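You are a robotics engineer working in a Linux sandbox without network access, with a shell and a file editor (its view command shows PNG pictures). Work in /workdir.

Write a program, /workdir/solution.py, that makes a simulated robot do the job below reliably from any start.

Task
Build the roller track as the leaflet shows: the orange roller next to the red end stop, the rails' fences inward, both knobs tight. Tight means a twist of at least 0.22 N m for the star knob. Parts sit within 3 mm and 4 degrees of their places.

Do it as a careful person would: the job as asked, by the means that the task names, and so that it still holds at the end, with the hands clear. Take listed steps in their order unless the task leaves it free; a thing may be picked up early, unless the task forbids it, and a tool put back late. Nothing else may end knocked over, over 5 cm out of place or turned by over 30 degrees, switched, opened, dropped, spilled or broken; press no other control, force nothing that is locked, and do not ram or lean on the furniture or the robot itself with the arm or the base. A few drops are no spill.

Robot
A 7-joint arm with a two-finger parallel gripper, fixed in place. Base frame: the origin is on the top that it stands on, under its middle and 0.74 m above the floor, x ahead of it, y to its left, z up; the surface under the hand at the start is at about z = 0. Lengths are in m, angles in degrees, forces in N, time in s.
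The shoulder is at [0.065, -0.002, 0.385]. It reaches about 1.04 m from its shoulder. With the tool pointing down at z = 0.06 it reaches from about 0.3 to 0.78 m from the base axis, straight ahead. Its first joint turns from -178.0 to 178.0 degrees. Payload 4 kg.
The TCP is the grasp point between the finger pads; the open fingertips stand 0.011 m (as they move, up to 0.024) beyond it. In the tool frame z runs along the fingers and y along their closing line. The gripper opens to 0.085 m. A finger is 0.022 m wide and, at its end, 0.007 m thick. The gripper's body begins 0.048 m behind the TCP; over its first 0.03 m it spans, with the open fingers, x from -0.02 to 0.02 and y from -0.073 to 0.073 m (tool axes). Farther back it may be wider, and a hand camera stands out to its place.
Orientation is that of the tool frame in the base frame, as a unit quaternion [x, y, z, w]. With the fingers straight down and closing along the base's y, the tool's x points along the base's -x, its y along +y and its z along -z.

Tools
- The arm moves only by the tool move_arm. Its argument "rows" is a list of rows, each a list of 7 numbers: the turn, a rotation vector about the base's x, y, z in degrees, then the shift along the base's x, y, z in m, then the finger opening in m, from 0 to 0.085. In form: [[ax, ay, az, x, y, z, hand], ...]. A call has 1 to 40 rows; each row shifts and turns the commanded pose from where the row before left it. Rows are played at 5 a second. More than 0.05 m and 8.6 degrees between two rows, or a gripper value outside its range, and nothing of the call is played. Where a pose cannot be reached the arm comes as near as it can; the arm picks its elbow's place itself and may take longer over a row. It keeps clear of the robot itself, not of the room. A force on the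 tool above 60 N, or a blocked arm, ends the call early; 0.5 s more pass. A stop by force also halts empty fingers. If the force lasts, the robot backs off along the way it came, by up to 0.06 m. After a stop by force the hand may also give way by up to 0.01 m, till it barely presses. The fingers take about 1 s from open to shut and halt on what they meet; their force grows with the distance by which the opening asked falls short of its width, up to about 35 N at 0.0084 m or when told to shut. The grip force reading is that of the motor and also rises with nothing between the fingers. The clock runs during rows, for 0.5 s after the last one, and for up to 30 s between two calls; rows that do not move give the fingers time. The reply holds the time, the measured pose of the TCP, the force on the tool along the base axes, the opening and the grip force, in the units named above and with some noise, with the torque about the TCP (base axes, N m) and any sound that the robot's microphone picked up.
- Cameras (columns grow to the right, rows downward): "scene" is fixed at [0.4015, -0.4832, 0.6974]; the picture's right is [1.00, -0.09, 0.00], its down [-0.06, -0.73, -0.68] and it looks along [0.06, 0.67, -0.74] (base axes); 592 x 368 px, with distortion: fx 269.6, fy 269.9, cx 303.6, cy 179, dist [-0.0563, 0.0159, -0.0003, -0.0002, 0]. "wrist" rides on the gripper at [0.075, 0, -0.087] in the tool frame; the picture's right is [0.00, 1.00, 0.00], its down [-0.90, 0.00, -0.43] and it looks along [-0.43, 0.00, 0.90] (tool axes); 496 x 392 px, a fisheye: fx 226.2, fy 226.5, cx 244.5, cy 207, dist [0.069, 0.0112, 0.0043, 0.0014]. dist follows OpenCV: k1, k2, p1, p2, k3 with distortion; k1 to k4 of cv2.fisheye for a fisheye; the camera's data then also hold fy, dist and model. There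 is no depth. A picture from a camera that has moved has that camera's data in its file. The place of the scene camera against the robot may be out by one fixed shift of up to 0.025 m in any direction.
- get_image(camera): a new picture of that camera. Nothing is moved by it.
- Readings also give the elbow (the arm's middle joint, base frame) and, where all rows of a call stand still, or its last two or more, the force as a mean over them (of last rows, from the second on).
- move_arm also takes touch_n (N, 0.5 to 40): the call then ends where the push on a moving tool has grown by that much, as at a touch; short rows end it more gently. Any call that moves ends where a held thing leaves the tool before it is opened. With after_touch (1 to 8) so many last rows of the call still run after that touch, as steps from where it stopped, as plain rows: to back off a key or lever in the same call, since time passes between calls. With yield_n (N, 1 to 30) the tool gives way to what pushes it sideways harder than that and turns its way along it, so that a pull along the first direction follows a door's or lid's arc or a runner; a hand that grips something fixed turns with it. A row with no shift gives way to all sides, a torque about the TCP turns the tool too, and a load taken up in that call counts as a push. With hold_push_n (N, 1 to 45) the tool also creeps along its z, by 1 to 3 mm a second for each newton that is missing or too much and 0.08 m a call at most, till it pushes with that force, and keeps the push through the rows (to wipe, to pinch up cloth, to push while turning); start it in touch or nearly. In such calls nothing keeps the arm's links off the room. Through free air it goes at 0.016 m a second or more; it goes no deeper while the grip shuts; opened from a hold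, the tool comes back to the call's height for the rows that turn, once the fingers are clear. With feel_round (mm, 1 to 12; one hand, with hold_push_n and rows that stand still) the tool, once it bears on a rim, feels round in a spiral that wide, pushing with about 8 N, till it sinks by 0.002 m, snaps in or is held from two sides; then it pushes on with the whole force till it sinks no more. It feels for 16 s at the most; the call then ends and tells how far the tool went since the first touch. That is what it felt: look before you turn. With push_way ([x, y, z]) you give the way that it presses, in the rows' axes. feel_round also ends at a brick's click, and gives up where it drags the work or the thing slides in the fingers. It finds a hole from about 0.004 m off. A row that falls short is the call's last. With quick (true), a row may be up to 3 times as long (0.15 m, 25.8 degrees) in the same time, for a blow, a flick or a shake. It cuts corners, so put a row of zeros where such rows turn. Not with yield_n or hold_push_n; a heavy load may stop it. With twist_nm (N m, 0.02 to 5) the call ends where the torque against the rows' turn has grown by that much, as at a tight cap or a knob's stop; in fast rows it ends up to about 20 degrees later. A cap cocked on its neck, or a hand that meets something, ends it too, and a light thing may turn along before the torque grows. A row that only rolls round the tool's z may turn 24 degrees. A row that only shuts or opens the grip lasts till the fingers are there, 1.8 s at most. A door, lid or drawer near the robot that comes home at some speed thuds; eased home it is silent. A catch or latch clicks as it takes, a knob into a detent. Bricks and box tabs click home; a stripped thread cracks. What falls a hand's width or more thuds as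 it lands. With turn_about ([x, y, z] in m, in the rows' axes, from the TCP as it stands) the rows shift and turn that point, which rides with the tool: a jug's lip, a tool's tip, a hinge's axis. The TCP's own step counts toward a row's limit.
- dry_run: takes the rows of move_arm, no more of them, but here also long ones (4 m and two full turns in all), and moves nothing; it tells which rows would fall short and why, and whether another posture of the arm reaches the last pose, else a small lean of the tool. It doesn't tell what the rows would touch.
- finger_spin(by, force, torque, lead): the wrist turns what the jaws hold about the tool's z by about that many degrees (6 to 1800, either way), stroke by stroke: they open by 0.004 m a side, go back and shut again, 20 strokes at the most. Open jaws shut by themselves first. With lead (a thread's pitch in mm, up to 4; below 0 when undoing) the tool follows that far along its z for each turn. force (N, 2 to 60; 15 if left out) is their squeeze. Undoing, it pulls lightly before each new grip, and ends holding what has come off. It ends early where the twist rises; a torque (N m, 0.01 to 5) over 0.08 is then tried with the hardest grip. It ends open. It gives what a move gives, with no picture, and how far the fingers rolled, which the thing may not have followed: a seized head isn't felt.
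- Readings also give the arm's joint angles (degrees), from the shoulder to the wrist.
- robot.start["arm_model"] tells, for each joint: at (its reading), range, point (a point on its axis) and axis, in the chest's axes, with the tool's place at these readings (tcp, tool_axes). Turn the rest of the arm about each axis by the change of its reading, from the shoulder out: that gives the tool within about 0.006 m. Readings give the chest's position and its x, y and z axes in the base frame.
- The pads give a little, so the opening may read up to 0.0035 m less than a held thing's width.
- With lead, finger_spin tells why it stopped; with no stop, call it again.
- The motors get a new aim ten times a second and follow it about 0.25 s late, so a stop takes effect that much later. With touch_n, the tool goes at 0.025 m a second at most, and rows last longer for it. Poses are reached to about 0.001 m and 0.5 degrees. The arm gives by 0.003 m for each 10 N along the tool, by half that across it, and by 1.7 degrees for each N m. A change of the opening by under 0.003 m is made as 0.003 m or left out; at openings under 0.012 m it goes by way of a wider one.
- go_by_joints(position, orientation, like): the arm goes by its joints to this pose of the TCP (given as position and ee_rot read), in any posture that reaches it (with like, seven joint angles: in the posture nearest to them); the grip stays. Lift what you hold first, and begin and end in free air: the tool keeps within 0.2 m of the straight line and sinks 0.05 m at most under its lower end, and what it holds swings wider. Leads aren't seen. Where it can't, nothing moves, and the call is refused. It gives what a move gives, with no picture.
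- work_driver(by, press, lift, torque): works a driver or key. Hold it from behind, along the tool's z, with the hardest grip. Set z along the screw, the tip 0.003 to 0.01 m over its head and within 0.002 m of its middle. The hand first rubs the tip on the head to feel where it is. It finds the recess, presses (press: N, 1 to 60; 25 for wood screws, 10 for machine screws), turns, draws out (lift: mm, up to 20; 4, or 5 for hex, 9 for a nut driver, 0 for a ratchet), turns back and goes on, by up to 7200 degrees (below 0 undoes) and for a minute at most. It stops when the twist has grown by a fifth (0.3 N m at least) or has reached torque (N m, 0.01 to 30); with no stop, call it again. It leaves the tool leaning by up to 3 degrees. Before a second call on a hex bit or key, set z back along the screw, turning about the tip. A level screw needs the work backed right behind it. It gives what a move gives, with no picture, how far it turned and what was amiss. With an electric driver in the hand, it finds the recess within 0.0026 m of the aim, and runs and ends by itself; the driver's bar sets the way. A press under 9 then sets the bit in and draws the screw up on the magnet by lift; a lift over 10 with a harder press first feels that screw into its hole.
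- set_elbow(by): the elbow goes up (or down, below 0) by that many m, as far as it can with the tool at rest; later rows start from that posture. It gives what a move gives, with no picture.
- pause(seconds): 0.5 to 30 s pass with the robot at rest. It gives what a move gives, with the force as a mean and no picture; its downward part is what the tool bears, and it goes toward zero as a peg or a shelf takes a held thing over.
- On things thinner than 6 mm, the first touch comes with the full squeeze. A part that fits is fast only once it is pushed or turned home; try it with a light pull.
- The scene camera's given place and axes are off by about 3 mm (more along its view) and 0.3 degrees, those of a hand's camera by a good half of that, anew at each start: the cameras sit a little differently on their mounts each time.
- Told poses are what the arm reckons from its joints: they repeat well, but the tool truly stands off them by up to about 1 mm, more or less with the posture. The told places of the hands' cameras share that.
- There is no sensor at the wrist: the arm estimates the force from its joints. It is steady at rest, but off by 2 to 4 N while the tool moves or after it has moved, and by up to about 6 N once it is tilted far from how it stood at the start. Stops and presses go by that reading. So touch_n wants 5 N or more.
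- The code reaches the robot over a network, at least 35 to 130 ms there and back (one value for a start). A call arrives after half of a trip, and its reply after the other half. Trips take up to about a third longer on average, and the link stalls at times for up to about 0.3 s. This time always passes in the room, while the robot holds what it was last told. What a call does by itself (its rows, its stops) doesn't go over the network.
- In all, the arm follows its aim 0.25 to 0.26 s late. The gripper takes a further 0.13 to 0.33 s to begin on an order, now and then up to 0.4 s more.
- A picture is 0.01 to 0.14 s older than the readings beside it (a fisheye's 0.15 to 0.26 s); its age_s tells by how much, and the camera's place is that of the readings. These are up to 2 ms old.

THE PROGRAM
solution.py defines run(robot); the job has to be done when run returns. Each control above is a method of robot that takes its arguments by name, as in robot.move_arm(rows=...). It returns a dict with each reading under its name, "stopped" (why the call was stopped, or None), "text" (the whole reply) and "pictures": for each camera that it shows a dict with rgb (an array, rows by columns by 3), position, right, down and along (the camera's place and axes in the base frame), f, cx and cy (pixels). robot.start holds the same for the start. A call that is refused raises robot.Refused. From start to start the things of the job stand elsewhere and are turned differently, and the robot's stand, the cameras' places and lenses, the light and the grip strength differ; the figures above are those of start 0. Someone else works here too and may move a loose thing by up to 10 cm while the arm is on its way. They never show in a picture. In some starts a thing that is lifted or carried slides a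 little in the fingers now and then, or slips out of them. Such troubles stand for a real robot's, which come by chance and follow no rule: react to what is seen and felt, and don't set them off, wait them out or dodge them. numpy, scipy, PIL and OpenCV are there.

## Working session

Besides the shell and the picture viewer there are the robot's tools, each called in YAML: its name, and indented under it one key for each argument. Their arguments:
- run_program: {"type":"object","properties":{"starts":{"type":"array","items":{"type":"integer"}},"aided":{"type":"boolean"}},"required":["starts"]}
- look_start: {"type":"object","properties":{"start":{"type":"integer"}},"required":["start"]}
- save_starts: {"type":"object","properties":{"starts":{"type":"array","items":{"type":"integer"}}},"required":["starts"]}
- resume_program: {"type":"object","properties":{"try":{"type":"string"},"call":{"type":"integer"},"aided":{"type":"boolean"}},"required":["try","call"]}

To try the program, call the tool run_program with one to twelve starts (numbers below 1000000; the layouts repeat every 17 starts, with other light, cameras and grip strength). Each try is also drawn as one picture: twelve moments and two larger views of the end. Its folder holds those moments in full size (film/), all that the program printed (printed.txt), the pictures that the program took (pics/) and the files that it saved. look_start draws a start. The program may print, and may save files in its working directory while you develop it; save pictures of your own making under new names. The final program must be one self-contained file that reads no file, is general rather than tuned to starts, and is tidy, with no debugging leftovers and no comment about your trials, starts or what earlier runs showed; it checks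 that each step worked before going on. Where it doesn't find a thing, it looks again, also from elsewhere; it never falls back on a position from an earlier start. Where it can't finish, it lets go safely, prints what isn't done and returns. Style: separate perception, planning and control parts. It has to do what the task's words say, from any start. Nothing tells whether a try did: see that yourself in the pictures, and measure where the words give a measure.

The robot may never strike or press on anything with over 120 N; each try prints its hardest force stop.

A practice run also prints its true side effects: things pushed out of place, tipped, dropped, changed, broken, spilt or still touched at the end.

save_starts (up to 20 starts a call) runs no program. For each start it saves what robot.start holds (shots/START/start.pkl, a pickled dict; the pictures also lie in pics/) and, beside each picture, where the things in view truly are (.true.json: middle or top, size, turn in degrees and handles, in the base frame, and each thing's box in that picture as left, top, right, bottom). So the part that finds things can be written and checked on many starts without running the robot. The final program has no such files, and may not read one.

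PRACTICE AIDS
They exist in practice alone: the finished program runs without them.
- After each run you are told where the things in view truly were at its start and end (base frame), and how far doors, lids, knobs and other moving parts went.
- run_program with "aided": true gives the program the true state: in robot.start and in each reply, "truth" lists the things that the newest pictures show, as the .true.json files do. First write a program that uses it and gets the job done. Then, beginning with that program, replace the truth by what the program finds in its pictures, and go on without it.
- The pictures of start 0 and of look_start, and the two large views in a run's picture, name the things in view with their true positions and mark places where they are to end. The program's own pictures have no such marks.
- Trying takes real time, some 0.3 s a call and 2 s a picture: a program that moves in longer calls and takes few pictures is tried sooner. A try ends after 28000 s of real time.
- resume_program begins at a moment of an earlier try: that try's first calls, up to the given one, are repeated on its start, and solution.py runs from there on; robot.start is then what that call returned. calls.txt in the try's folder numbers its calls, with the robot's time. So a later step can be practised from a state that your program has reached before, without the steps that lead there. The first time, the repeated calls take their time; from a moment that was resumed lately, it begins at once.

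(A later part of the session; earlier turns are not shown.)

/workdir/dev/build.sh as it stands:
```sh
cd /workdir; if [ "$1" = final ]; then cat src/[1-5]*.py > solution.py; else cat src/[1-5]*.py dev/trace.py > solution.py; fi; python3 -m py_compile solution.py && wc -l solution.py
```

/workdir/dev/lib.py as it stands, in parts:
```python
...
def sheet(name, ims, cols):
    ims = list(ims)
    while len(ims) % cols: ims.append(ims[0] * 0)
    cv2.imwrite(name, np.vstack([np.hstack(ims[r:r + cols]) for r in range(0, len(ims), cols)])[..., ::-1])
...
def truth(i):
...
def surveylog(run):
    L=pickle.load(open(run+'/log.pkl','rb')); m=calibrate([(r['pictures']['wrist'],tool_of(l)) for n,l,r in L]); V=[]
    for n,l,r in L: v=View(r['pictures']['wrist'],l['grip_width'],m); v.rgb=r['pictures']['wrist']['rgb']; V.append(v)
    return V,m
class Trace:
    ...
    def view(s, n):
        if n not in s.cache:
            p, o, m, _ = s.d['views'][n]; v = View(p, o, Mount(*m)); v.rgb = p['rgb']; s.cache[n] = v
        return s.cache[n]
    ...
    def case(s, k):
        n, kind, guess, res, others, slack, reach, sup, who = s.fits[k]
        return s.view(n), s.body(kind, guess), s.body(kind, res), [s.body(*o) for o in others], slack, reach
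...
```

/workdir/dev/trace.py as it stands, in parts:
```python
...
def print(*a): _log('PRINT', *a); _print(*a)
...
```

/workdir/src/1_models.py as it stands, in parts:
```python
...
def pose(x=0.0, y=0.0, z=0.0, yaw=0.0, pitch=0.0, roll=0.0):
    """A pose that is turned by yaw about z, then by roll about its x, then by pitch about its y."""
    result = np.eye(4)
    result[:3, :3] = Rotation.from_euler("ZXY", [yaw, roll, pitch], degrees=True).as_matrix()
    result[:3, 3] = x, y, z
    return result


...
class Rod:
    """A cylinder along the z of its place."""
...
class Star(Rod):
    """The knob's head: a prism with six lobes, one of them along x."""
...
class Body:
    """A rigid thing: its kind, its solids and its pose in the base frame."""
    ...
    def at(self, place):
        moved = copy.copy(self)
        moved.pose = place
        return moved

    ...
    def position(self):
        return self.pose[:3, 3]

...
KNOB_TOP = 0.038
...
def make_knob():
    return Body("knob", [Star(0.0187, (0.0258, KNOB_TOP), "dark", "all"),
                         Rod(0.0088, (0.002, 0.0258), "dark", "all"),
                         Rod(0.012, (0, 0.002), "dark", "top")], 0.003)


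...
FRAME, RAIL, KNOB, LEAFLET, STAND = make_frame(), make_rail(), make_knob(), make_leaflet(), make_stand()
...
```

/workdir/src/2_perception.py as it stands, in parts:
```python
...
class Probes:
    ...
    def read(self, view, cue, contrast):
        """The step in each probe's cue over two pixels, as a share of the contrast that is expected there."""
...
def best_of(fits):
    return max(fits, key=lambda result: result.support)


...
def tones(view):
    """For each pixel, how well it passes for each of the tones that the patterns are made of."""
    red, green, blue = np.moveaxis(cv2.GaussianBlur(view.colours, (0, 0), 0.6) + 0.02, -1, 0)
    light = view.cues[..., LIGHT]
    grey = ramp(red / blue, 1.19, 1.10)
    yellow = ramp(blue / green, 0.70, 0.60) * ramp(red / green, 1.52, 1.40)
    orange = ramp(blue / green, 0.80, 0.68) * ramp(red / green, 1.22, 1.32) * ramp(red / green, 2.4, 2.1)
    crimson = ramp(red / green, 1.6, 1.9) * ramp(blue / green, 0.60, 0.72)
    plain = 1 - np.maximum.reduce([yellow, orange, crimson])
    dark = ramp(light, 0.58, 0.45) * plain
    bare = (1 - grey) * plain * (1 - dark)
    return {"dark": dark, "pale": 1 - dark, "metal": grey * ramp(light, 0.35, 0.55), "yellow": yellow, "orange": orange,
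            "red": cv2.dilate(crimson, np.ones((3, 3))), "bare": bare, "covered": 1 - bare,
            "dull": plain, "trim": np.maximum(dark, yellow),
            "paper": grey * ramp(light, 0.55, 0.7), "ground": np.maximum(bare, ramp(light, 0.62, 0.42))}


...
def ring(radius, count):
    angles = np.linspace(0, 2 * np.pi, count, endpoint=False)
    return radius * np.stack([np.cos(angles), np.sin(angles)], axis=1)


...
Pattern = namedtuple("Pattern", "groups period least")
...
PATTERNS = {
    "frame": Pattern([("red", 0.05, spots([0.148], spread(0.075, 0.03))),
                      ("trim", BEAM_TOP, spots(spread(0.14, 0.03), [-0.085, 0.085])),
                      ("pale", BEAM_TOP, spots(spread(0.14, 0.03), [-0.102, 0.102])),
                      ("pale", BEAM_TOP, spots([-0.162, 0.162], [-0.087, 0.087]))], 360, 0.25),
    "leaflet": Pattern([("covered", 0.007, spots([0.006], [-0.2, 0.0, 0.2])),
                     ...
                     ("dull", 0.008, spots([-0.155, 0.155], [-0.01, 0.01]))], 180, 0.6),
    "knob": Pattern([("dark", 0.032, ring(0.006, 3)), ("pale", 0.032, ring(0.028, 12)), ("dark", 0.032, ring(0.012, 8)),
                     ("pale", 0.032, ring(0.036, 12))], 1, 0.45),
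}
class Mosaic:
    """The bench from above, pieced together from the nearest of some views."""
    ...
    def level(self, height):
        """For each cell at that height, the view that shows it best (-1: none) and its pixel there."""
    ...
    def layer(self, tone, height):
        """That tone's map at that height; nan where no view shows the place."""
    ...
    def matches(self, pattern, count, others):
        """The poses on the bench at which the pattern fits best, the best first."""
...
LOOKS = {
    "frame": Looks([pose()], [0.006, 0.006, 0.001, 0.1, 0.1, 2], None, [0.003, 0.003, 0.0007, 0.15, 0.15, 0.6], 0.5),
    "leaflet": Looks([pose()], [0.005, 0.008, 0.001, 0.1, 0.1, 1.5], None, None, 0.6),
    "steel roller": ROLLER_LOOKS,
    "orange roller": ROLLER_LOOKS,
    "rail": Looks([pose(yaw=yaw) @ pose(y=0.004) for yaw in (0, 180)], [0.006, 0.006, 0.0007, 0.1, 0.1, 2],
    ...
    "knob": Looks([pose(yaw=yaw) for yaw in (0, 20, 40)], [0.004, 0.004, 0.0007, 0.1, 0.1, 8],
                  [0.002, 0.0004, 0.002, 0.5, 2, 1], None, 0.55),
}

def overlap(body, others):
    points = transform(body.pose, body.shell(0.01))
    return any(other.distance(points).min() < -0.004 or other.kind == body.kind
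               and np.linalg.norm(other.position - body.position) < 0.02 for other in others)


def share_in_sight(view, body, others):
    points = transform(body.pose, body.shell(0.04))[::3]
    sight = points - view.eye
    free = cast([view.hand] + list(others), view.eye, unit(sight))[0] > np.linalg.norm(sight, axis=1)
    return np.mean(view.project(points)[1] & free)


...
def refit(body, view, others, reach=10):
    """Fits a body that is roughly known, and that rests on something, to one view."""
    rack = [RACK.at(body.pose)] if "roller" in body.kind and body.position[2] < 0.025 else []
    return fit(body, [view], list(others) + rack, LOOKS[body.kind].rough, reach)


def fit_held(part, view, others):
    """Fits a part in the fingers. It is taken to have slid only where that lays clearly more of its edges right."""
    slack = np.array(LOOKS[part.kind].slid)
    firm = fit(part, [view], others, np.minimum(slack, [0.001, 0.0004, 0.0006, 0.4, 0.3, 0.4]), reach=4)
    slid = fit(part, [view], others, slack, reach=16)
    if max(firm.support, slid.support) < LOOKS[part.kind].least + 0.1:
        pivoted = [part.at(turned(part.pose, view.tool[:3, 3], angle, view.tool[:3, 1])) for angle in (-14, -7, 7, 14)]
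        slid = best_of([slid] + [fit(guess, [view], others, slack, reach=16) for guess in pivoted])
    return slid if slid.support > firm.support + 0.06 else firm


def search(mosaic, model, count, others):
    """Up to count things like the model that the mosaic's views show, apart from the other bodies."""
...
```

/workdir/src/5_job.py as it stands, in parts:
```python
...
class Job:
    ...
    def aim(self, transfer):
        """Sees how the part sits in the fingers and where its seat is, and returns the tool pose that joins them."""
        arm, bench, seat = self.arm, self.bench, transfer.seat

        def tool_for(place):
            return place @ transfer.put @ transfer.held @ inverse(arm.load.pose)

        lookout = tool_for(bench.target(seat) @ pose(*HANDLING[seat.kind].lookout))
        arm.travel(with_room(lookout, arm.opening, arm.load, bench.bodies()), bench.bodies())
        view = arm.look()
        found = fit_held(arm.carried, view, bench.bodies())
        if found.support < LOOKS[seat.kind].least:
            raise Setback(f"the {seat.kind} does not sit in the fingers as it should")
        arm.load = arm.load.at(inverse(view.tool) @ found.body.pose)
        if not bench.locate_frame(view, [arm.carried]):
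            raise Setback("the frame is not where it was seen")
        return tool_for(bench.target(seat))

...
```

View /workdir/m1.png

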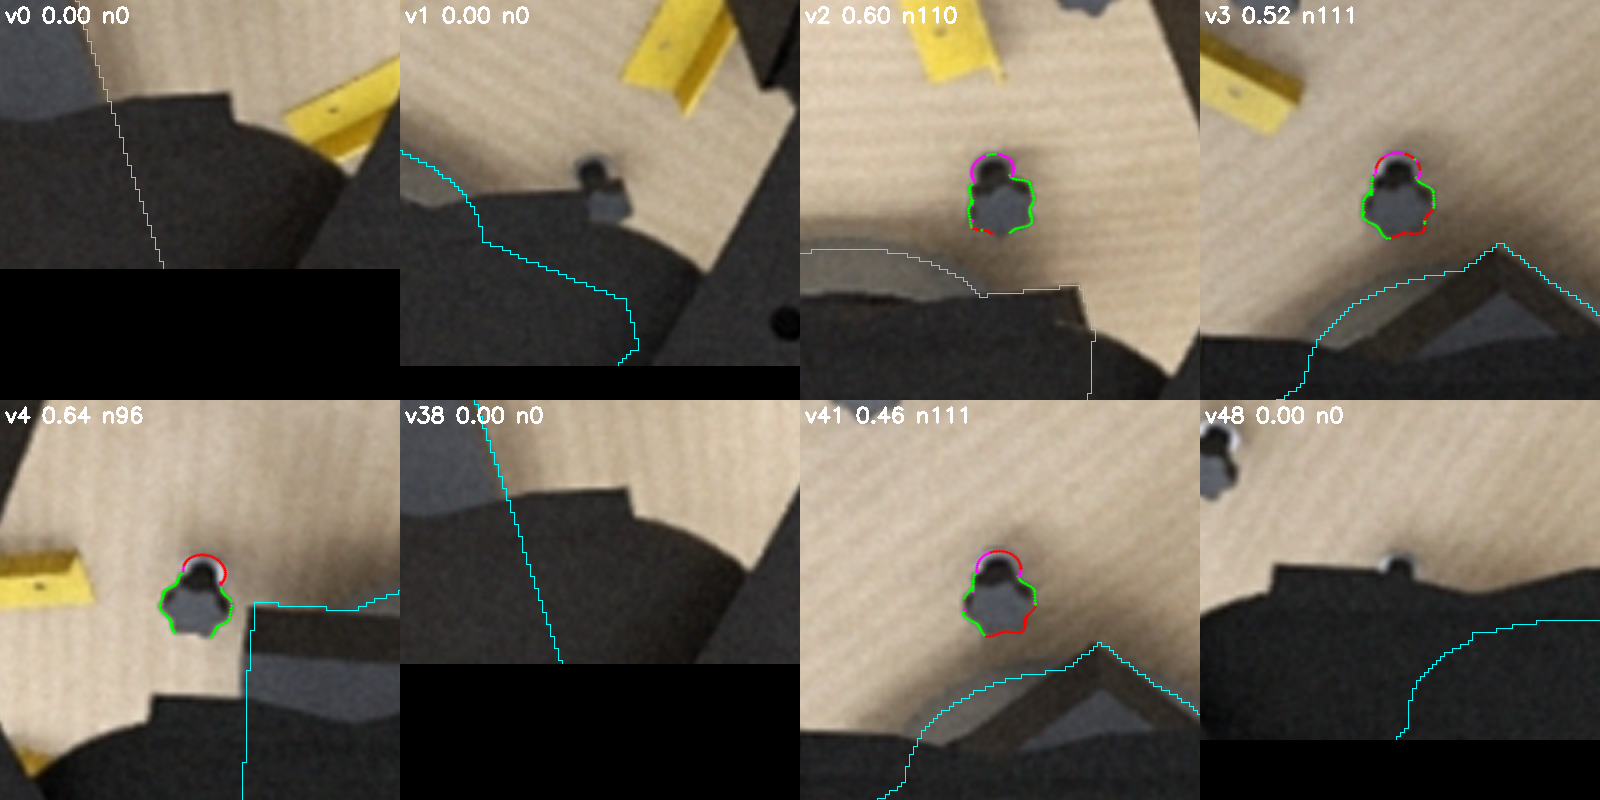

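```bash
cd /workdir && cat > dev/w2.py <<'EOF'
exec(open('dev/lib.py').read())
def knob(w): return Body("knob", [Star(0.0187, (0.0258, KNOB_TOP), "dark", "all"), Rod(0.0088, (0.002, 0.0258), "dark", "all"), w], 0.003)
V={'dark':knob(Rod(.012,(0,.002),'dark','top')),'steel':knob(Rod(.012,(0,.002),'steel')),'unk':knob(Rod(.012,(0,.002),'unknown')),'wood':knob(Rod(.012,(0,.002),'wood'))}
res={k:{'true':[],'true2':[],'false':[],'held':[],'conf':[]} for k in V}
for run in sorted(glob.glob('runs/01[56]_*')):
    t=Trace(run[5:]); i=int(run.split('start')[1]); T=truth(i); views=[t.view(n) for n in range(5,10)] if t.d['views'][5][3]==t.d['views'][4][3] else None
    x,y,a=T['frame'][0]; others=[STAND,FRAME.at(pose(x,y,0,a))]; x,y,a=T['leaflet'][0]; others.append(LEAFLET.at(pose(x,y,0,a)))
    mo=Mosaic(views); c=mo.matches(PATTERNS['knob'],10,others); out=[]
    for p in c:
        tr=any(np.hypot(*(p[:2,3]-k[:2]))<.02 for k in T['knob']); g=KNOB.at(p)
        if overlap(g,others): continue
        vs=sorted(views,key=lambda view:-share_in_sight(view,g,others)**2/np.linalg.norm(g.position-view.eye))[:2]
        for k,b in V.items():
            s=[best_of(refit(b.at(p@l),v,others) for l in LOOKS['knob'].lies).support for v in vs]
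            res[k]['true' if tr else 'false'].append(s[0] if tr else max(s))
            if tr: res[k]['true2'].append(max(s))
        out.append('T' if tr else 'f')
    for n,f in enumerate(t.fits):
        if f[1]=='knob' and ('confirm' in f[8] or 'fit_held' in f[8] and f[6]==16):
            v,g,r,o,sl,re=t.case(n)
            for k,b in V.items():
                res[k]['conf' if 'confirm' in f[8] else 'held'].append((refit(b.at(g.pose),v,o,14) if 'confirm' in f[8] else fit_held(b.at(g.pose),v,o)).support)
    print(run,''.join(out),flush=True)
for k in V:
    print(k,{n:(round(np.mean(v),2),np.sort(v)[:3].round(2).tolist() if n!='false' else np.sort(v)[-3:].round(2).tolist()) for n,v in res[k].items() if len(v)})
EOF
time python3 dev/w2.py
```

```text
runs/015_start103 TTffffffff
runs/015_start104 TTffffffff
runs/015_start105 TTfffffff
runs/015_start108 TTfffffff
runs/015_start109 TTffffffff
runs/015_start110 TTffffffff
runs/015_start111 TTffffffff
runs/015_start112 TTffffffff
runs/015_start113 TTffffffff
runs/015_start114 TTfffffff
runs/015_start115 TTffffffff
runs/015_start116 TTffffffff
runs/016_start208 Tffffffff
runs/016_start216 TTffffffff
dark {'true': (np.float64(0.86), [0.73, 0.76, 0.76]), 'true2': (np.float64(0.87), [0.74, 0.76, 0.77]), 'false': (np.float64(0.35), [0.56, 0.67, 0.86]), 'held': (np.float64(0.84), [0.67, 0.69, 0.71]), 'conf': (np.float64(0.87), [0.73, 0.75, 0.76])}
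steel {'true': (np.float64(0.98), [0.93, 0.94, 0.95]), 'true2': (np.float64(0.98), [0.93, 0.94, 0.95]), 'false': (np.float64(0.37), [0.56, 0.56, 0.6]), 'held': (np.float64(0.83), [0.63, 0.65, 0.7]), 'conf': (np.float64(0.92), [0.78, 0.82, 0.83])}
unk {'true': (np.float64(0.98), [0.95, 0.95, 0.96]), 'true2': (np.float64(0.99), [0.96, 0.96, 0.96]), 'false': (np.float64(0.41), [0.62, 0.71, 0.8]), 'held': (np.float64(0.82), [0.55, 0.61, 0.64]), 'conf': (np.float64(0.97), [0.88, 0.89, 0.91])}
wood {'true': (np.float64(0.98), [0.93, 0.94, 0.95]), 'true2': (np.float64(0.98), [0.93, 0.94, 0.95]), 'false': (np.float64(0.36), [0.57, 0.58, 0.62]), 'held': (np.float64(0.79), [0.62, 0.63, 0.65]), 'conf': (np.float64(0.91), [0.78, 0.8, 0.82])}
real	3m2.458s
user	3m15.056s
sys	0m0.867s
```

```bash
cd /workdir && sed -i 's/Rod(0.012, (0, 0.002), "dark", "top")\], 0.003)/Rod(0.012, (0, 0.002), "steel")], 0.003)/' src/1_models.py && cat > dev/w3.py <<'EOF'
exec(open('dev/lib.py').read())
t=Trace('016_start208'); views=[t.view(n) for n in range(5,10)]; mo=Mosaic(views); T=truth(208)
x,y,a=T['frame'][0]; others=[STAND,FRAME.at(pose(x,y,0,a))]
P=PATTERNS['knob']; L=[mo.layer(tn,h) for tn,h,_ in P.groups]
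c=np.rint((np.array([.151,-.095])-mo.corner)/mo.CELL).astype(int)
s=(slice(c[0]-40,c[0]+40),slice(c[1]-40,c[1]+40))
ims=[cv2.resize(np.dstack([np.nan_to_num(l[s],nan=.5)*255]*2+[np.nan_to_num(l[s],nan=0)*255]).astype(np.uint8),None,fx=5,fy=5,interpolation=0) for l in L[:2]]
src=mo.level(.032)[0][s]; ims.append(cv2.resize(np.dstack([(src+1)*45]*3).astype(np.uint8),None,fx=5,fy=5,interpolation=0))
sheet('m1.png',ims,3)
for l,(tn,h,pts) in zip(L,P.groups):
    w=c+np.rint(pts/mo.CELL).astype(int); print(tn,l[w[:,0],w[:,1]])
print([m[:2,3] for m in mo.matches(P,40,others)])
EOF
python3 dev/w3.py
```

```text
dark [1. 1. 1.]
pale [1.   1.   1.   1.   0.   0.   0.   0.   0.48 0.76 0.14 0.  ]
dark [1. 1. 1. 1. 1. 1. 1. 1.]
pale [1.   1.   1.   1.   0.    nan 0.   0.   0.47 0.97 0.89 0.91]
[array([ 0.29, -0.14]), array([0.37, 0.65]), array([0.77, 0.58]), array([0.35, 0.71]), array([0.38, 0.71]), array([0.29, 0.65]), array([0.37, 0.6 ]), array([0.26, 0.26]), array([0.28, 0.6 ]), array([0.37, 0.54]), array([0.28, 0.7 ]), array([0.31, 0.71]), array([0.34, 0.65]), array([-0.05, -0.13]), array([0.28, 0.54]), array([0.32, 0.65]), array([0.79, 0.03]), array([ 0.16, -0.1 ]), array([0.12, 0.16])]
```

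View /workdir/m1.png

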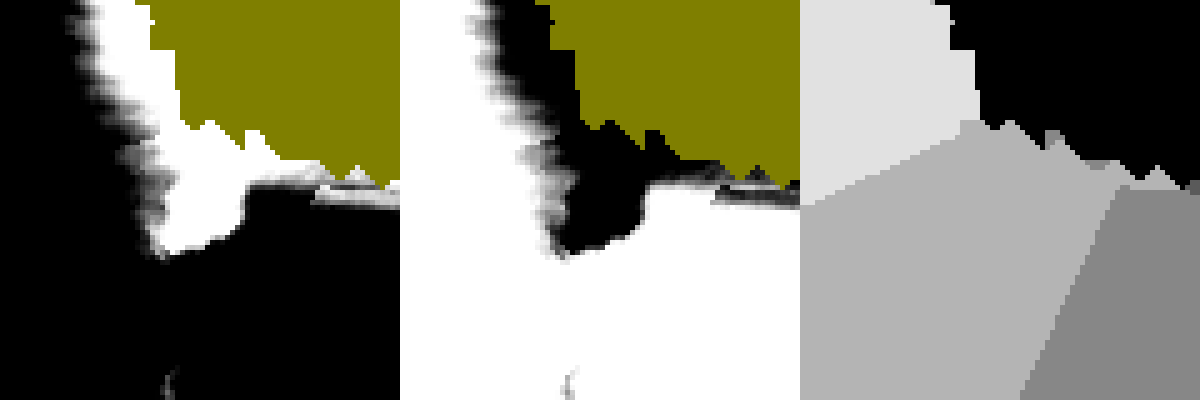

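```bash
cd /workdir && python3 - <<'EOF'
def sub(path, old, new):
    s = open(path).read(); assert s.count(old) == 1, (path, old[:60], s.count(old)); open(path, 'w').write(s.replace(old, new))
P = 'src/2_perception.py'
sub(P, '''    "knob": Pattern([("dark", 0.032, ring(0.006, 3)), ("pale", 0.032, ring(0.028, 12)), ("dark", 0.032, ring(0.012, 8)),
                     ("pale", 0.032, ring(0.036, 12))], 1, 0.45),''', '''    "knob": Pattern([("slate", KNOB_TOP, ring(0.006, 3)), ("not slate", KNOB_TOP, ring(0.026, 12)),
                     ("slate", KNOB_TOP, ring(0.012, 8)), ("not slate", KNOB_TOP, ring(0.034, 12))], 1, 0.35),''')
sub(P, '''    bare = (1 - grey) * plain * (1 - dark)
''', '''    bare, slate = (1 - grey) * plain * (1 - dark), grey * dark
''')
sub(P, '''"trim": np.maximum(dark, yellow),
''', '''"trim": np.maximum(dark, yellow), "slate": slate, "not slate": 1 - slate,
''')
sub(P, '''None, 0.55),
}''', '''None, 0.7),
}
HELD_SUPPORT = 0.5''')
sub(P, 'LOOKS[part.kind].least + 0.1', 'HELD_SUPPORT + 0.15')
sub('src/5_job.py', 'found.support < LOOKS[seat.kind].least', 'found.support < HELD_SUPPORT')
EOF
cat > dev/w4.py <<'EOF'
exec(open('dev/lib.py').read())
def sets():
    for run in sorted(glob.glob('runs/01[56]_*')):
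        t=Trace(run[5:]); yield run,[t.view(n) for n in range(5,10)]
    for run in sorted(glob.glob('runs/010_*')): yield run,surveylog(run)[0]
for run,views in sets():
    i=int(run.split('start')[1]); T=truth(i)
    x,y,a=T['frame'][0]; others=[STAND,FRAME.at(pose(x,y,0,a))]; x,y,a=T['leaflet'][0]; others.append(LEAFLET.at(pose(x,y,0,a)))
    mo=Mosaic(views); c=mo.matches(PATTERNS['knob'],10,others)
    d=[min(np.hypot(*(p[:2,3]-k[:2])) for k in T['knob']) for p in c]
    f=search(mo,KNOB,2,others)
    print(run,''.join('T' if x<.02 else 'f' for x in d),[round(x*1000) for x in d if x<.02],[round(1000*min(np.hypot(*(p.position[:2]-k[:2])) for k in T['knob'])) for p in f],flush=True)
EOF
time python3 dev/w4.py
```

```text
runs/015_start103 TTffffffff [5, 4] [2, 2]
runs/015_start104 TTffffffff [2, 5] [1, 3]
runs/015_start105 TTffffffff [5, 1] [2, 1]
runs/015_start108 TTffffffff [2, 1] [3, 1]
runs/015_start109 TTffffffff [1, 1] [1, 2]
runs/015_start110 TTffffffff [1, 3] [2, 2]
runs/015_start111 TTffffffff [3, 4] [3, 2]
runs/015_start112 TTffffffff [2, 4] [2, 1]
runs/015_start113 TTffffffff [5, 2] [1, 1]
runs/015_start114 TTffffffff [6, 4] [2, 2]
runs/015_start115 TTffffffff [4, 3] [2, 2]
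runs/015_start116 TTfffff [4, 6] [2, 2]
runs/016_start208 TTffffffff [5, 5] [3, 3]
runs/016_start216 TTffffffff [1, 1] [1, 0]
runs/010_start18 TTffffffff [0, 1] [0, 0]
runs/010_start21 TTffffffff [6, 7] [3, 2]
runs/010_start22 TTffffffff [1, 5] [1, 2]
runs/010_start23 TTffffffff [1, 2] [0, 1]
runs/010_start25 TTffffffff [5, 6] [3, 4]
runs/010_start28 TTffffffff [3, 5] [1, 1]
runs/010_start29 TTffffffff [5, 1] [1, 1]
runs/010_start30 TTffffffff [6, 4] [3, 2]
runs/010_start31 TTffffffff [4, 2] [0, 1]
runs/010_start32 TTffffffff [2, 7] [1, 2]
runs/010_start33 TTffffffff [2, 2] [1, 1]
runs/010_start34 TTffffffff [2, 5] [3, 3]
real	0m40.691s
user	0m44.820s
sys	0m1.245s
```

```bash
cd /workdir && sh dev/build.sh
```

```text
1619 solution.py
```

run_program:
  starts: [225,204,205,206,207,209,210,211,212,213,214,215]

```text
start 225: the program ran to its end; ended at 721 s after 419 calls; force stops 0; side effects: none; picture: runs/017_start225/film.png
truly, at the start (base frame, m): steel roller middle [0.33, 0.737, 0.019], turned -90.0 degrees; steel roller middle [0.33, 0.513, 0.019], turned -90.0 degrees; steel roller middle [0.33, 0.625, 0.019], turned -90.0 degrees; steel roller middle [0.33, 0.569, 0.019], turned -90.0 degrees; brake roller middle [0.33, 0.681, 0.019], turned -90.0 degrees; guide rail middle [0.329, 0.087, 0.013], turned -8.0 degrees; guide rail middle [0.354, -0.044, 0.013], turned 15.0 degrees; star knob middle [0.151, -0.095, 0.02], turned -124.0 degrees; star knob middle [0.283, -0.14, 0.02], turned -111.0 degrees; leaflet middle [0.631, 0.32, 0.133], turned -105.0 degrees; track frame middle [0.33, 0.3, 0.039], turned -90.0 degrees
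truly, at the end (base frame, m): steel roller middle [0.33, 0.308, 0.038], turned -90.0 degrees; steel roller middle [0.331, 0.419, 0.038], turned -90.0 degrees; steel roller middle [0.331, 0.253, 0.038], turned -90.0 degrees; steel roller middle [0.331, 0.364, 0.038], turned -90.0 degrees; brake roller middle [0.33, 0.197, 0.038], turned -90.0 degrees; guide rail middle [0.429, 0.301, 0.059], turned -90.0 degrees; guide rail middle [0.231, 0.301, 0.059], turned 90.0 degrees; star knob middle [0.227, 0.3, 0.068], turned -65.0 degrees; star knob middle [0.433, 0.3, 0.068], turned -28.0 degrees; track frame middle [0.33, 0.3, 0.039], turned -90.0 degrees; leaflet middle [0.631, 0.32, 0.133], turned -105.0 degrees
Setback: the hand can't get at the steel roller
Setback: the rail slipped out of the fingers
Setback: the left rail does not go into its seat
The roller track is built.

start 204: the program ran to its end; ended at 559 s after 343 calls; force stops 0; side effects: none; picture: runs/017_start204/film.png
truly, at the start (base frame, m): steel roller middle [0.33, 0.637, 0.019], turned -90.0 degrees; steel roller middle [0.33, 0.413, 0.019], turned -90.0 degrees; steel roller middle [0.33, 0.525, 0.019], turned -90.0 degrees; steel roller middle [0.33, 0.469, 0.019], turned -90.0 degrees; brake roller middle [0.33, 0.581, 0.019], turned -90.0 degrees; guide rail middle [0.282, -0.014, 0.013], turned -3.0 degrees; guide rail middle [0.39, -0.123, 0.013], turned 0.0 degrees; star knob middle [0.414, -0.284, 0.02], turned 42.0 degrees; star knob middle [0.331, -0.224, 0.02], turned -117.0 degrees; track frame middle [0.33, 0.2, 0.039], turned -90.0 degrees; leaflet middle [0.636, 0.245, 0.133], turned -86.0 degrees
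truly, at the end (base frame, m): steel roller middle [0.33, 0.208, 0.038], turned -90.0 degrees; steel roller middle [0.33, 0.321, 0.038], turned -90.0 degrees; steel roller middle [0.33, 0.152, 0.038], turned -90.0 degrees; steel roller middle [0.33, 0.263, 0.038], turned -90.0 degrees; brake roller middle [0.331, 0.096, 0.038], turned -90.0 degrees; guide rail middle [0.429, 0.201, 0.059], turned -90.0 degrees; guide rail middle [0.232, 0.2, 0.059], turned 90.0 degrees; star knob middle [0.433, 0.2, 0.068], turned 84.0 degrees; star knob middle [0.227, 0.2, 0.068], turned -16.0 degrees; track frame middle [0.33, 0.2, 0.039], turned -90.0 degrees; leaflet middle [0.636, 0.245, 0.133], turned -86.0 degrees
Setback: the rail is not where it was seen
The roller track is built.

start 205: the program ran to its end; ended at 577 s after 359 calls; force stops 0; side effects: none; picture: runs/017_start205/film.png
truly, at the start (base frame, m): steel roller middle [0.28, 0.587, 0.019], turned -90.0 degrees; steel roller middle [0.28, 0.363, 0.019], turned -90.0 degrees; steel roller middle [0.28, 0.475, 0.019], turned -90.0 degrees; steel roller middle [0.28, 0.419, 0.019], turned -90.0 degrees; brake roller middle [0.28, 0.531, 0.019], turned -90.0 degrees; guide rail middle [0.298, -0.07, 0.013], turned 2.0 degrees; guide rail middle [0.3, -0.156, 0.013], turned -1.0 degrees; star knob middle [0.26, -0.322, 0.02], turned 6.0 degrees; star knob middle [0.531, -0.177, 0.02], turned 26.0 degrees; track frame middle [0.28, 0.15, 0.039], turned -90.0 degrees; leaflet middle [0.528, 0.236, 0.133], turned -88.0 degrees
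truly, at the end (base frame, m): steel roller middle [0.28, 0.103, 0.038], turned -90.0 degrees; steel roller middle [0.28, 0.269, 0.038], turned -90.0 degrees; steel roller middle [0.28, 0.158, 0.038], turned -90.0 degrees; steel roller middle [0.28, 0.213, 0.038], turned -90.0 degrees; brake roller middle [0.28, 0.047, 0.038], turned -90.0 degrees; guide rail middle [0.379, 0.151, 0.059], turned -90.0 degrees; guide rail middle [0.181, 0.151, 0.059], turned 90.0 degrees; star knob middle [0.383, 0.15, 0.068], turned 73.0 degrees; star knob middle [0.177, 0.15, 0.068], turned 101.0 degrees; leaflet middle [0.528, 0.236, 0.133], turned -88.0 degrees; track frame middle [0.28, 0.15, 0.039], turned -90.0 degrees
The roller track is built.

start 206: the program ran to its end; ended at 514 s after 320 calls; force stops 0; side effects: none; picture: runs/017_start206/film.png
truly, at the start (base frame, m): steel roller middle [0.28, 0.687, 0.019], turned -90.0 degrees; steel roller middle [0.28, 0.463, 0.019], turned -90.0 degrees; steel roller middle [0.28, 0.575, 0.019], turned -90.0 degrees; steel roller middle [0.28, 0.519, 0.019], turned -90.0 degrees; brake roller middle [0.28, 0.631, 0.019], turned -90.0 degrees; guide rail middle [0.372, 0.046, 0.013], turned -3.0 degrees; guide rail middle [0.298, -0.024, 0.013], turned 1.0 degrees; star knob middle [0.274, -0.17, 0.02], turned -96.0 degrees; star knob middle [0.468, -0.126, 0.02], turned -19.0 degrees; leaflet middle [0.582, 0.389, 0.133], turned -80.0 degrees; track frame middle [0.28, 0.25, 0.039], turned -90.0 degrees
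truly, at the end (base frame, m): steel roller middle [0.28, 0.203, 0.038], turned -90.0 degrees; steel roller middle [0.281, 0.369, 0.038], turned -90.0 degrees; steel roller middle [0.281, 0.259, 0.038], turned -90.0 degrees; steel roller middle [0.28, 0.313, 0.038], turned -90.0 degrees; brake roller middle [0.281, 0.147, 0.038], turned -90.0 degrees; guide rail middle [0.181, 0.251, 0.059], turned 90.0 degrees; guide rail middle [0.379, 0.251, 0.059], turned -90.0 degrees; star knob middle [0.383, 0.25, 0.068], turned -25.0 degrees; star knob middle [0.177, 0.25, 0.068], turned 62.0 degrees; track frame middle [0.28, 0.25, 0.039], turned -90.0 degrees; leaflet middle [0.582, 0.389, 0.133], turned -80.0 degrees
The roller track is built.

start 207: the program ran to its end; ended at 555 s after 324 calls; force stops 0; side effects: none; picture: runs/017_start207/film.png
truly, at the start (base frame, m): steel roller middle [0.33, 0.637, 0.019], turned -90.0 degrees; steel roller middle [0.33, 0.413, 0.019], turned -90.0 degrees; steel roller middle [0.33, 0.525, 0.019], turned -90.0 degrees; steel roller middle [0.33, 0.469, 0.019], turned -90.0 degrees; brake roller middle [0.33, 0.581, 0.019], turned -90.0 degrees; guide rail middle [0.374, 0.005, 0.013], turned 3.0 degrees; guide rail middle [0.281, -0.093, 0.013], turned -8.0 degrees; star knob middle [0.145, -0.219, 0.02], turned -29.0 degrees; star knob middle [0.328, -0.179, 0.02], turned -169.0 degrees
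truly, at the end (base frame, m): steel roller middle [0.331, 0.207, 0.038], turned -90.0 degrees; steel roller middle [0.33, 0.319, 0.038], turned -90.0 degrees; steel roller middle [0.331, 0.151, 0.038], turned -90.0 degrees; steel roller middle [0.33, 0.263, 0.038], turned -90.0 degrees; brake roller middle [0.33, 0.096, 0.038], turned -90.0 degrees; guide rail middle [0.231, 0.2, 0.059], turned 90.0 degrees; guide rail middle [0.429, 0.2, 0.059], turned -90.0 degrees; star knob middle [0.227, 0.2, 0.068], turned 100.0 degrees; star knob middle [0.433, 0.2, 0.068], turned -102.0 degrees; track frame middle [0.33, 0.2, 0.039], turned -90.0 degrees; leaflet middle [0.623, 0.285, 0.133], turned -87.0 degrees
The roller track is built.

start 209: the program ran to its end; ended at 1093 s after 655 calls; force stops 0; side effects: none; picture: runs/017_start209/film.png
truly, at the start (base frame, m): steel roller middle [0.28, 0.537, 0.019], turned -90.0 degrees; steel roller middle [0.28, 0.313, 0.019], turned -90.0 degrees; steel roller middle [0.28, 0.425, 0.019], turned -90.0 degrees; steel roller middle [0.28, 0.369, 0.019], turned -90.0 degrees; brake roller middle [0.28, 0.481, 0.019], turned -90.0 degrees; guide rail middle [0.283, -0.136, 0.013], turned -7.0 degrees; guide rail middle [0.28, -0.225, 0.013], turned 4.0 degrees; star knob middle [0.248, -0.332, 0.02], turned -22.0 degrees; star knob middle [0.392, -0.349, 0.02], turned 40.0 degrees; leaflet middle [0.553, 0.183, 0.133], turned -94.0 degrees; track frame middle [0.28, 0.1, 0.039], turned -90.0 degrees
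truly, at the end (base frame, m): steel roller middle [0.281, 0.051, 0.038], turned -90.0 degrees; steel roller middle [0.28, 0.219, 0.038], turned -90.0 degrees; steel roller middle [0.281, 0.108, 0.038], turned -90.0 degrees; steel roller middle [0.28, 0.165, 0.038], turned -90.0 degrees; brake roller middle [0.28, -0.003, 0.038], turned -90.0 degrees; guide rail middle [0.38, 0.1, 0.059], turned -90.0 degrees; guide rail middle [0.18, 0.101, 0.059], turned 90.0 degrees; star knob middle [0.248, -0.332, 0.02], turned -22.0 degrees; track frame middle [0.28, 0.1, 0.039], turned -90.0 degrees; leaflet middle [0.553, 0.183, 0.133], turned -94.0 degrees
Setback: the right knob does not go into its seat
Setback: the right knob does not go into its seat
Setback: the right knob does not go into its seat
Setback: the knob does not get tight
Setback: the fingers did not shut on the knob
Setback: the fingers did not shut on the knob
Not done: right knob not tight, left knob not fitted

start 210: the program ran to its end; ended at 578 s after 358 calls; force stops 0; side effects: none; picture: runs/017_start210/film.png
truly, at the start (base frame, m): steel roller middle [0.33, 0.337, 0.019], turned -90.0 degrees; steel roller middle [0.33, 0.113, 0.019], turned -90.0 degrees; steel roller middle [0.33, 0.225, 0.019], turned -90.0 degrees; steel roller middle [0.33, 0.169, 0.019], turned -90.0 degrees; brake roller middle [0.33, 0.281, 0.019], turned -90.0 degrees; guide rail middle [0.357, -0.313, 0.013], turned 9.0 degrees; guide rail middle [0.314, -0.392, 0.013], turned 0.0 degrees; star knob middle [0.215, -0.563, 0.02], turned -128.0 degrees; star knob middle [0.359, -0.48, 0.02], turned -173.0 degrees; leaflet middle [0.645, -0.202, 0.133], turned -86.0 degrees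; track frame middle [0.33, -0.1, 0.039], turned -90.0 degrees
truly, at the end (base frame, m): steel roller middle [0.331, -0.093, 0.038], turned -90.0 degrees; steel roller middle [0.331, 0.02, 0.038], turned -90.0 degrees; steel roller middle [0.33, -0.147, 0.038], turned -90.0 degrees; steel roller middle [0.331, -0.037, 0.038], turned -90.0 degrees; brake roller middle [0.33, -0.204, 0.038], turned -90.0 degrees; guide rail middle [0.429, -0.101, 0.059], turned -90.0 degrees; guide rail middle [0.231, -0.1, 0.059], turned 90.0 degrees; star knob middle [0.227, -0.1, 0.068], turned -104.0 degrees; star knob middle [0.433, -0.1, 0.068], turned -145.0 degrees; track frame middle [0.33, -0.1, 0.039], turned -90.0 degrees; leaflet middle [0.645, -0.202, 0.133], turned -86.0 degrees
The roller track is built.

start 211: the program ran to its end; ended at 622 s after 364 calls; force stops 0; side effects: none; picture: runs/017_start211/film.png
truly, at the start (base frame, m): steel roller middle [0.33, 0.537, 0.019], turned -90.0 degrees; steel roller middle [0.33, 0.313, 0.019], turned -90.0 degrees; steel roller middle [0.33, 0.425, 0.019], turned -90.0 degrees; steel roller middle [0.33, 0.369, 0.019], turned -90.0 degrees; brake roller middle [0.33, 0.481, 0.019], turned -90.0 degrees; guide rail middle [0.322, -0.114, 0.013], turned 7.0 degrees; guide rail middle [0.377, -0.223, 0.013], turned 17.0 degrees; star knob middle [0.189, -0.304, 0.02], turned -11.0 degrees; star knob middle [0.315, -0.33, 0.02], turned -94.0 degrees; leaflet middle [0.62, 0.179, 0.133], turned -79.0 degrees; track frame middle [0.33, 0.1, 0.039], turned -90.0 degrees
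truly, at the end (base frame, m): steel roller middle [0.33, 0.053, 0.038], turned -90.0 degrees; steel roller middle [0.33, 0.22, 0.038], turned -90.0 degrees; steel roller middle [0.33, 0.108, 0.038], turned -90.0 degrees; steel roller middle [0.33, 0.165, 0.038], turned -90.0 degrees; brake roller middle [0.329, -0.003, 0.038], turned -90.0 degrees; guide rail middle [0.43, 0.099, 0.059], turned -90.0 degrees; guide rail middle [0.231, 0.1, 0.059], turned 90.0 degrees; star knob middle [0.433, 0.1, 0.068], turned 72.0 degrees; star knob middle [0.227, 0.1, 0.068], turned -32.0 degrees; track frame middle [0.33, 0.1, 0.039], turned -90.0 degrees; leaflet middle [0.62, 0.179, 0.133], turned -79.0 degrees
The roller track is built.

start 212: the program ran to its end; ended at 761 s after 422 calls; force stops 0; side effects: none; picture: runs/017_start212/film.png
truly, at the start (base frame, m): steel roller middle [0.33, 0.737, 0.019], turned -90.0 degrees; steel roller middle [0.33, 0.513, 0.019], turned -90.0 degrees; steel roller middle [0.33, 0.625, 0.019], turned -90.0 degrees; steel roller middle [0.33, 0.569, 0.019], turned -90.0 degrees; brake roller middle [0.33, 0.681, 0.019], turned -90.0 degrees; guide rail middle [0.333, 0.096, 0.013], turned -5.0 degrees; guide rail middle [0.294, -0.033, 0.013], turned 3.0 degrees; star knob middle [0.256, -0.191, 0.02], turned -147.0 degrees; star knob middle [0.393, -0.116, 0.02], turned 37.0 degrees; leaflet middle [0.594, 0.246, 0.133], turned -92.0 degrees; track frame middle [0.33, 0.3, 0.039], turned -90.0 degrees
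truly, at the end (base frame, m): steel roller middle [0.33, 0.308, 0.038], turned -90.0 degrees; steel roller middle [0.329, 0.419, 0.038], turned -90.0 degrees; steel roller middle [0.331, 0.253, 0.038], turned -90.0 degrees; steel roller middle [0.33, 0.363, 0.038], turned -90.0 degrees; brake roller middle [0.331, 0.196, 0.038], turned -90.0 degrees; guide rail middle [0.231, 0.3, 0.059], turned 90.0 degrees; guide rail middle [0.429, 0.3, 0.059], turned -90.0 degrees; star knob middle [0.433, 0.3, 0.068], turned -81.0 degrees; star knob middle [0.227, 0.3, 0.068], turned 122.0 degrees; leaflet middle [0.594, 0.246, 0.133], turned -92.0 degrees; track frame middle [0.33, 0.3, 0.039], turned -90.0 degrees
Setback: the hand can't get at the steel roller
Setback: the hand can't get at the steel roller
Setback: the hand can't get at the steel roller
Setback: the hand can't get at the steel roller
Setback: the hand can't get at the steel roller
Setback: the hand can't get at the rail
The roller track is built.

start 213: the program ran to its end; ended at 593 s after 358 calls; force stops 0; side effects: none; picture: runs/017_start213/film.png
truly, at the start (base frame, m): steel roller middle [0.33, 0.587, 0.019], turned -90.0 degrees; steel roller middle [0.33, 0.363, 0.019], turned -90.0 degrees; steel roller middle [0.33, 0.475, 0.019], turned -90.0 degrees; steel roller middle [0.33, 0.419, 0.019], turned -90.0 degrees; brake roller middle [0.33, 0.531, 0.019], turned -90.0 degrees; guide rail middle [0.299, -0.07, 0.013], turned 10.0 degrees; guide rail middle [0.393, -0.187, 0.013], turned -14.0 degrees; star knob middle [0.153, -0.342, 0.02], turned 101.0 degrees; star knob middle [0.36, -0.35, 0.02], turned 175.0 degrees; leaflet middle [0.649, 0.141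, 0.133], turned -82.0 degrees; track frame middle [0.33, 0.15, 0.039], turned -90.0 degrees
truly, at the end (base frame, m): steel roller middle [0.33, 0.101, 0.038], turned -90.0 degrees; steel roller middle [0.33, 0.269, 0.038], turned -90.0 degrees; steel roller middle [0.33, 0.157, 0.038], turned -90.0 degrees; steel roller middle [0.33, 0.213, 0.038], turned -90.0 degrees; brake roller middle [0.33, 0.046, 0.038], turned -90.0 degrees; guide rail middle [0.231, 0.151, 0.059], turned 90.0 degrees; guide rail middle [0.428, 0.151, 0.059], turned -90.0 degrees; star knob middle [0.433, 0.15, 0.068], turned -167.0 degrees; star knob middle [0.227, 0.15, 0.068], turned -86.0 degrees; track frame middle [0.33, 0.15, 0.039], turned -90.0 degrees; leaflet middle [0.649, 0.141, 0.133], turned -82.0 degrees
The roller track is built.

start 214: the program ran to its end; ended at 574 s after 337 calls; force stops 0; side effects: none; picture: runs/017_start214/film.png
truly, at the start (base frame, m): steel roller middle [0.33, 0.637, 0.019], turned -90.0 degrees; steel roller middle [0.33, 0.413, 0.019], turned -90.0 degrees; steel roller middle [0.33, 0.525, 0.019], turned -90.0 degrees; steel roller middle [0.33, 0.469, 0.019], turned -90.0 degrees; brake roller middle [0.33, 0.581, 0.019], turned -90.0 degrees; guide rail middle [0.276, -0.036, 0.013], turned -1.0 degrees; guide rail middle [0.349, -0.099, 0.013], turned -2.0 degrees; star knob middle [0.282, -0.17, 0.02], turned -129.0 degrees; star knob middle [0.525, -0.213, 0.02], turned -48.0 degrees; leaflet middle [0.628, 0.257, 0.133], turned -96.0 degrees; track frame middle [0.33, 0.2, 0.039], turned -90.0 degrees
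truly, at the end (base frame, m): steel roller middle [0.331, 0.209, 0.038], turned -90.0 degrees; steel roller middle [0.33, 0.319, 0.038], turned -90.0 degrees; steel roller middle [0.331, 0.151, 0.038], turned -90.0 degrees; steel roller middle [0.33, 0.264, 0.038], turned -90.0 degrees; brake roller middle [0.33, 0.097, 0.038], turned -90.0 degrees; guide rail middle [0.429, 0.2, 0.059], turned -90.0 degrees; guide rail middle [0.231, 0.201, 0.059], turned 90.0 degrees; star knob middle [0.433, 0.2, 0.068], turned -100.0 degrees; star knob middle [0.227, 0.2, 0.068], turned 42.0 degrees; track frame middle [0.33, 0.2, 0.039], turned -90.0 degrees; leaflet middle [0.628, 0.257, 0.133], turned -96.0 degrees
The roller track is built.

start 215: the program ran to its end; ended at 604 s after 372 calls; force stops 0; side effects: none; picture: runs/017_start215/film.png
truly, at the start (base frame, m): steel roller middle [0.33, 0.537, 0.019], turned -90.0 degrees; steel roller middle [0.33, 0.313, 0.019], turned -90.0 degrees; steel roller middle [0.33, 0.425, 0.019], turned -90.0 degrees; steel roller middle [0.33, 0.369, 0.019], turned -90.0 degrees; brake roller middle [0.33, 0.481, 0.019], turned -90.0 degrees; guide rail middle [0.304, -0.129, 0.013], turned -179.0 degrees; guide rail middle [0.415, -0.206, 0.013], turned -6.0 degrees; star knob middle [0.203, -0.228, 0.02], turned 177.0 degrees; star knob middle [0.306, -0.354, 0.02], turned 79.0 degrees; leaflet middle [0.634, 0.097, 0.133], turned -94.0 degrees; track frame middle [0.33, 0.1, 0.039], turned -90.0 degrees
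truly, at the end (base frame, m): steel roller middle [0.33, 0.107, 0.038], turned -90.0 degrees; steel roller middle [0.33, 0.219, 0.038], turned -90.0 degrees; steel roller middle [0.33, 0.051, 0.038], turned -90.0 degrees; steel roller middle [0.33, 0.163, 0.038], turned -90.0 degrees; brake roller middle [0.331, -0.004, 0.038], turned -90.0 degrees; guide rail middle [0.429, 0.099, 0.059], turned -90.0 degrees; guide rail middle [0.231, 0.101, 0.059], turned 90.0 degrees; star knob middle [0.433, 0.1, 0.068], turned -115.0 degrees; star knob middle [0.227, 0.1, 0.068], turned 140.0 degrees; track frame middle [0.33, 0.1, 0.039], turned -90.0 degrees; leaflet middle [0.634, 0.097, 0.133], turned -94.0 degrees
The roller track is built.
```

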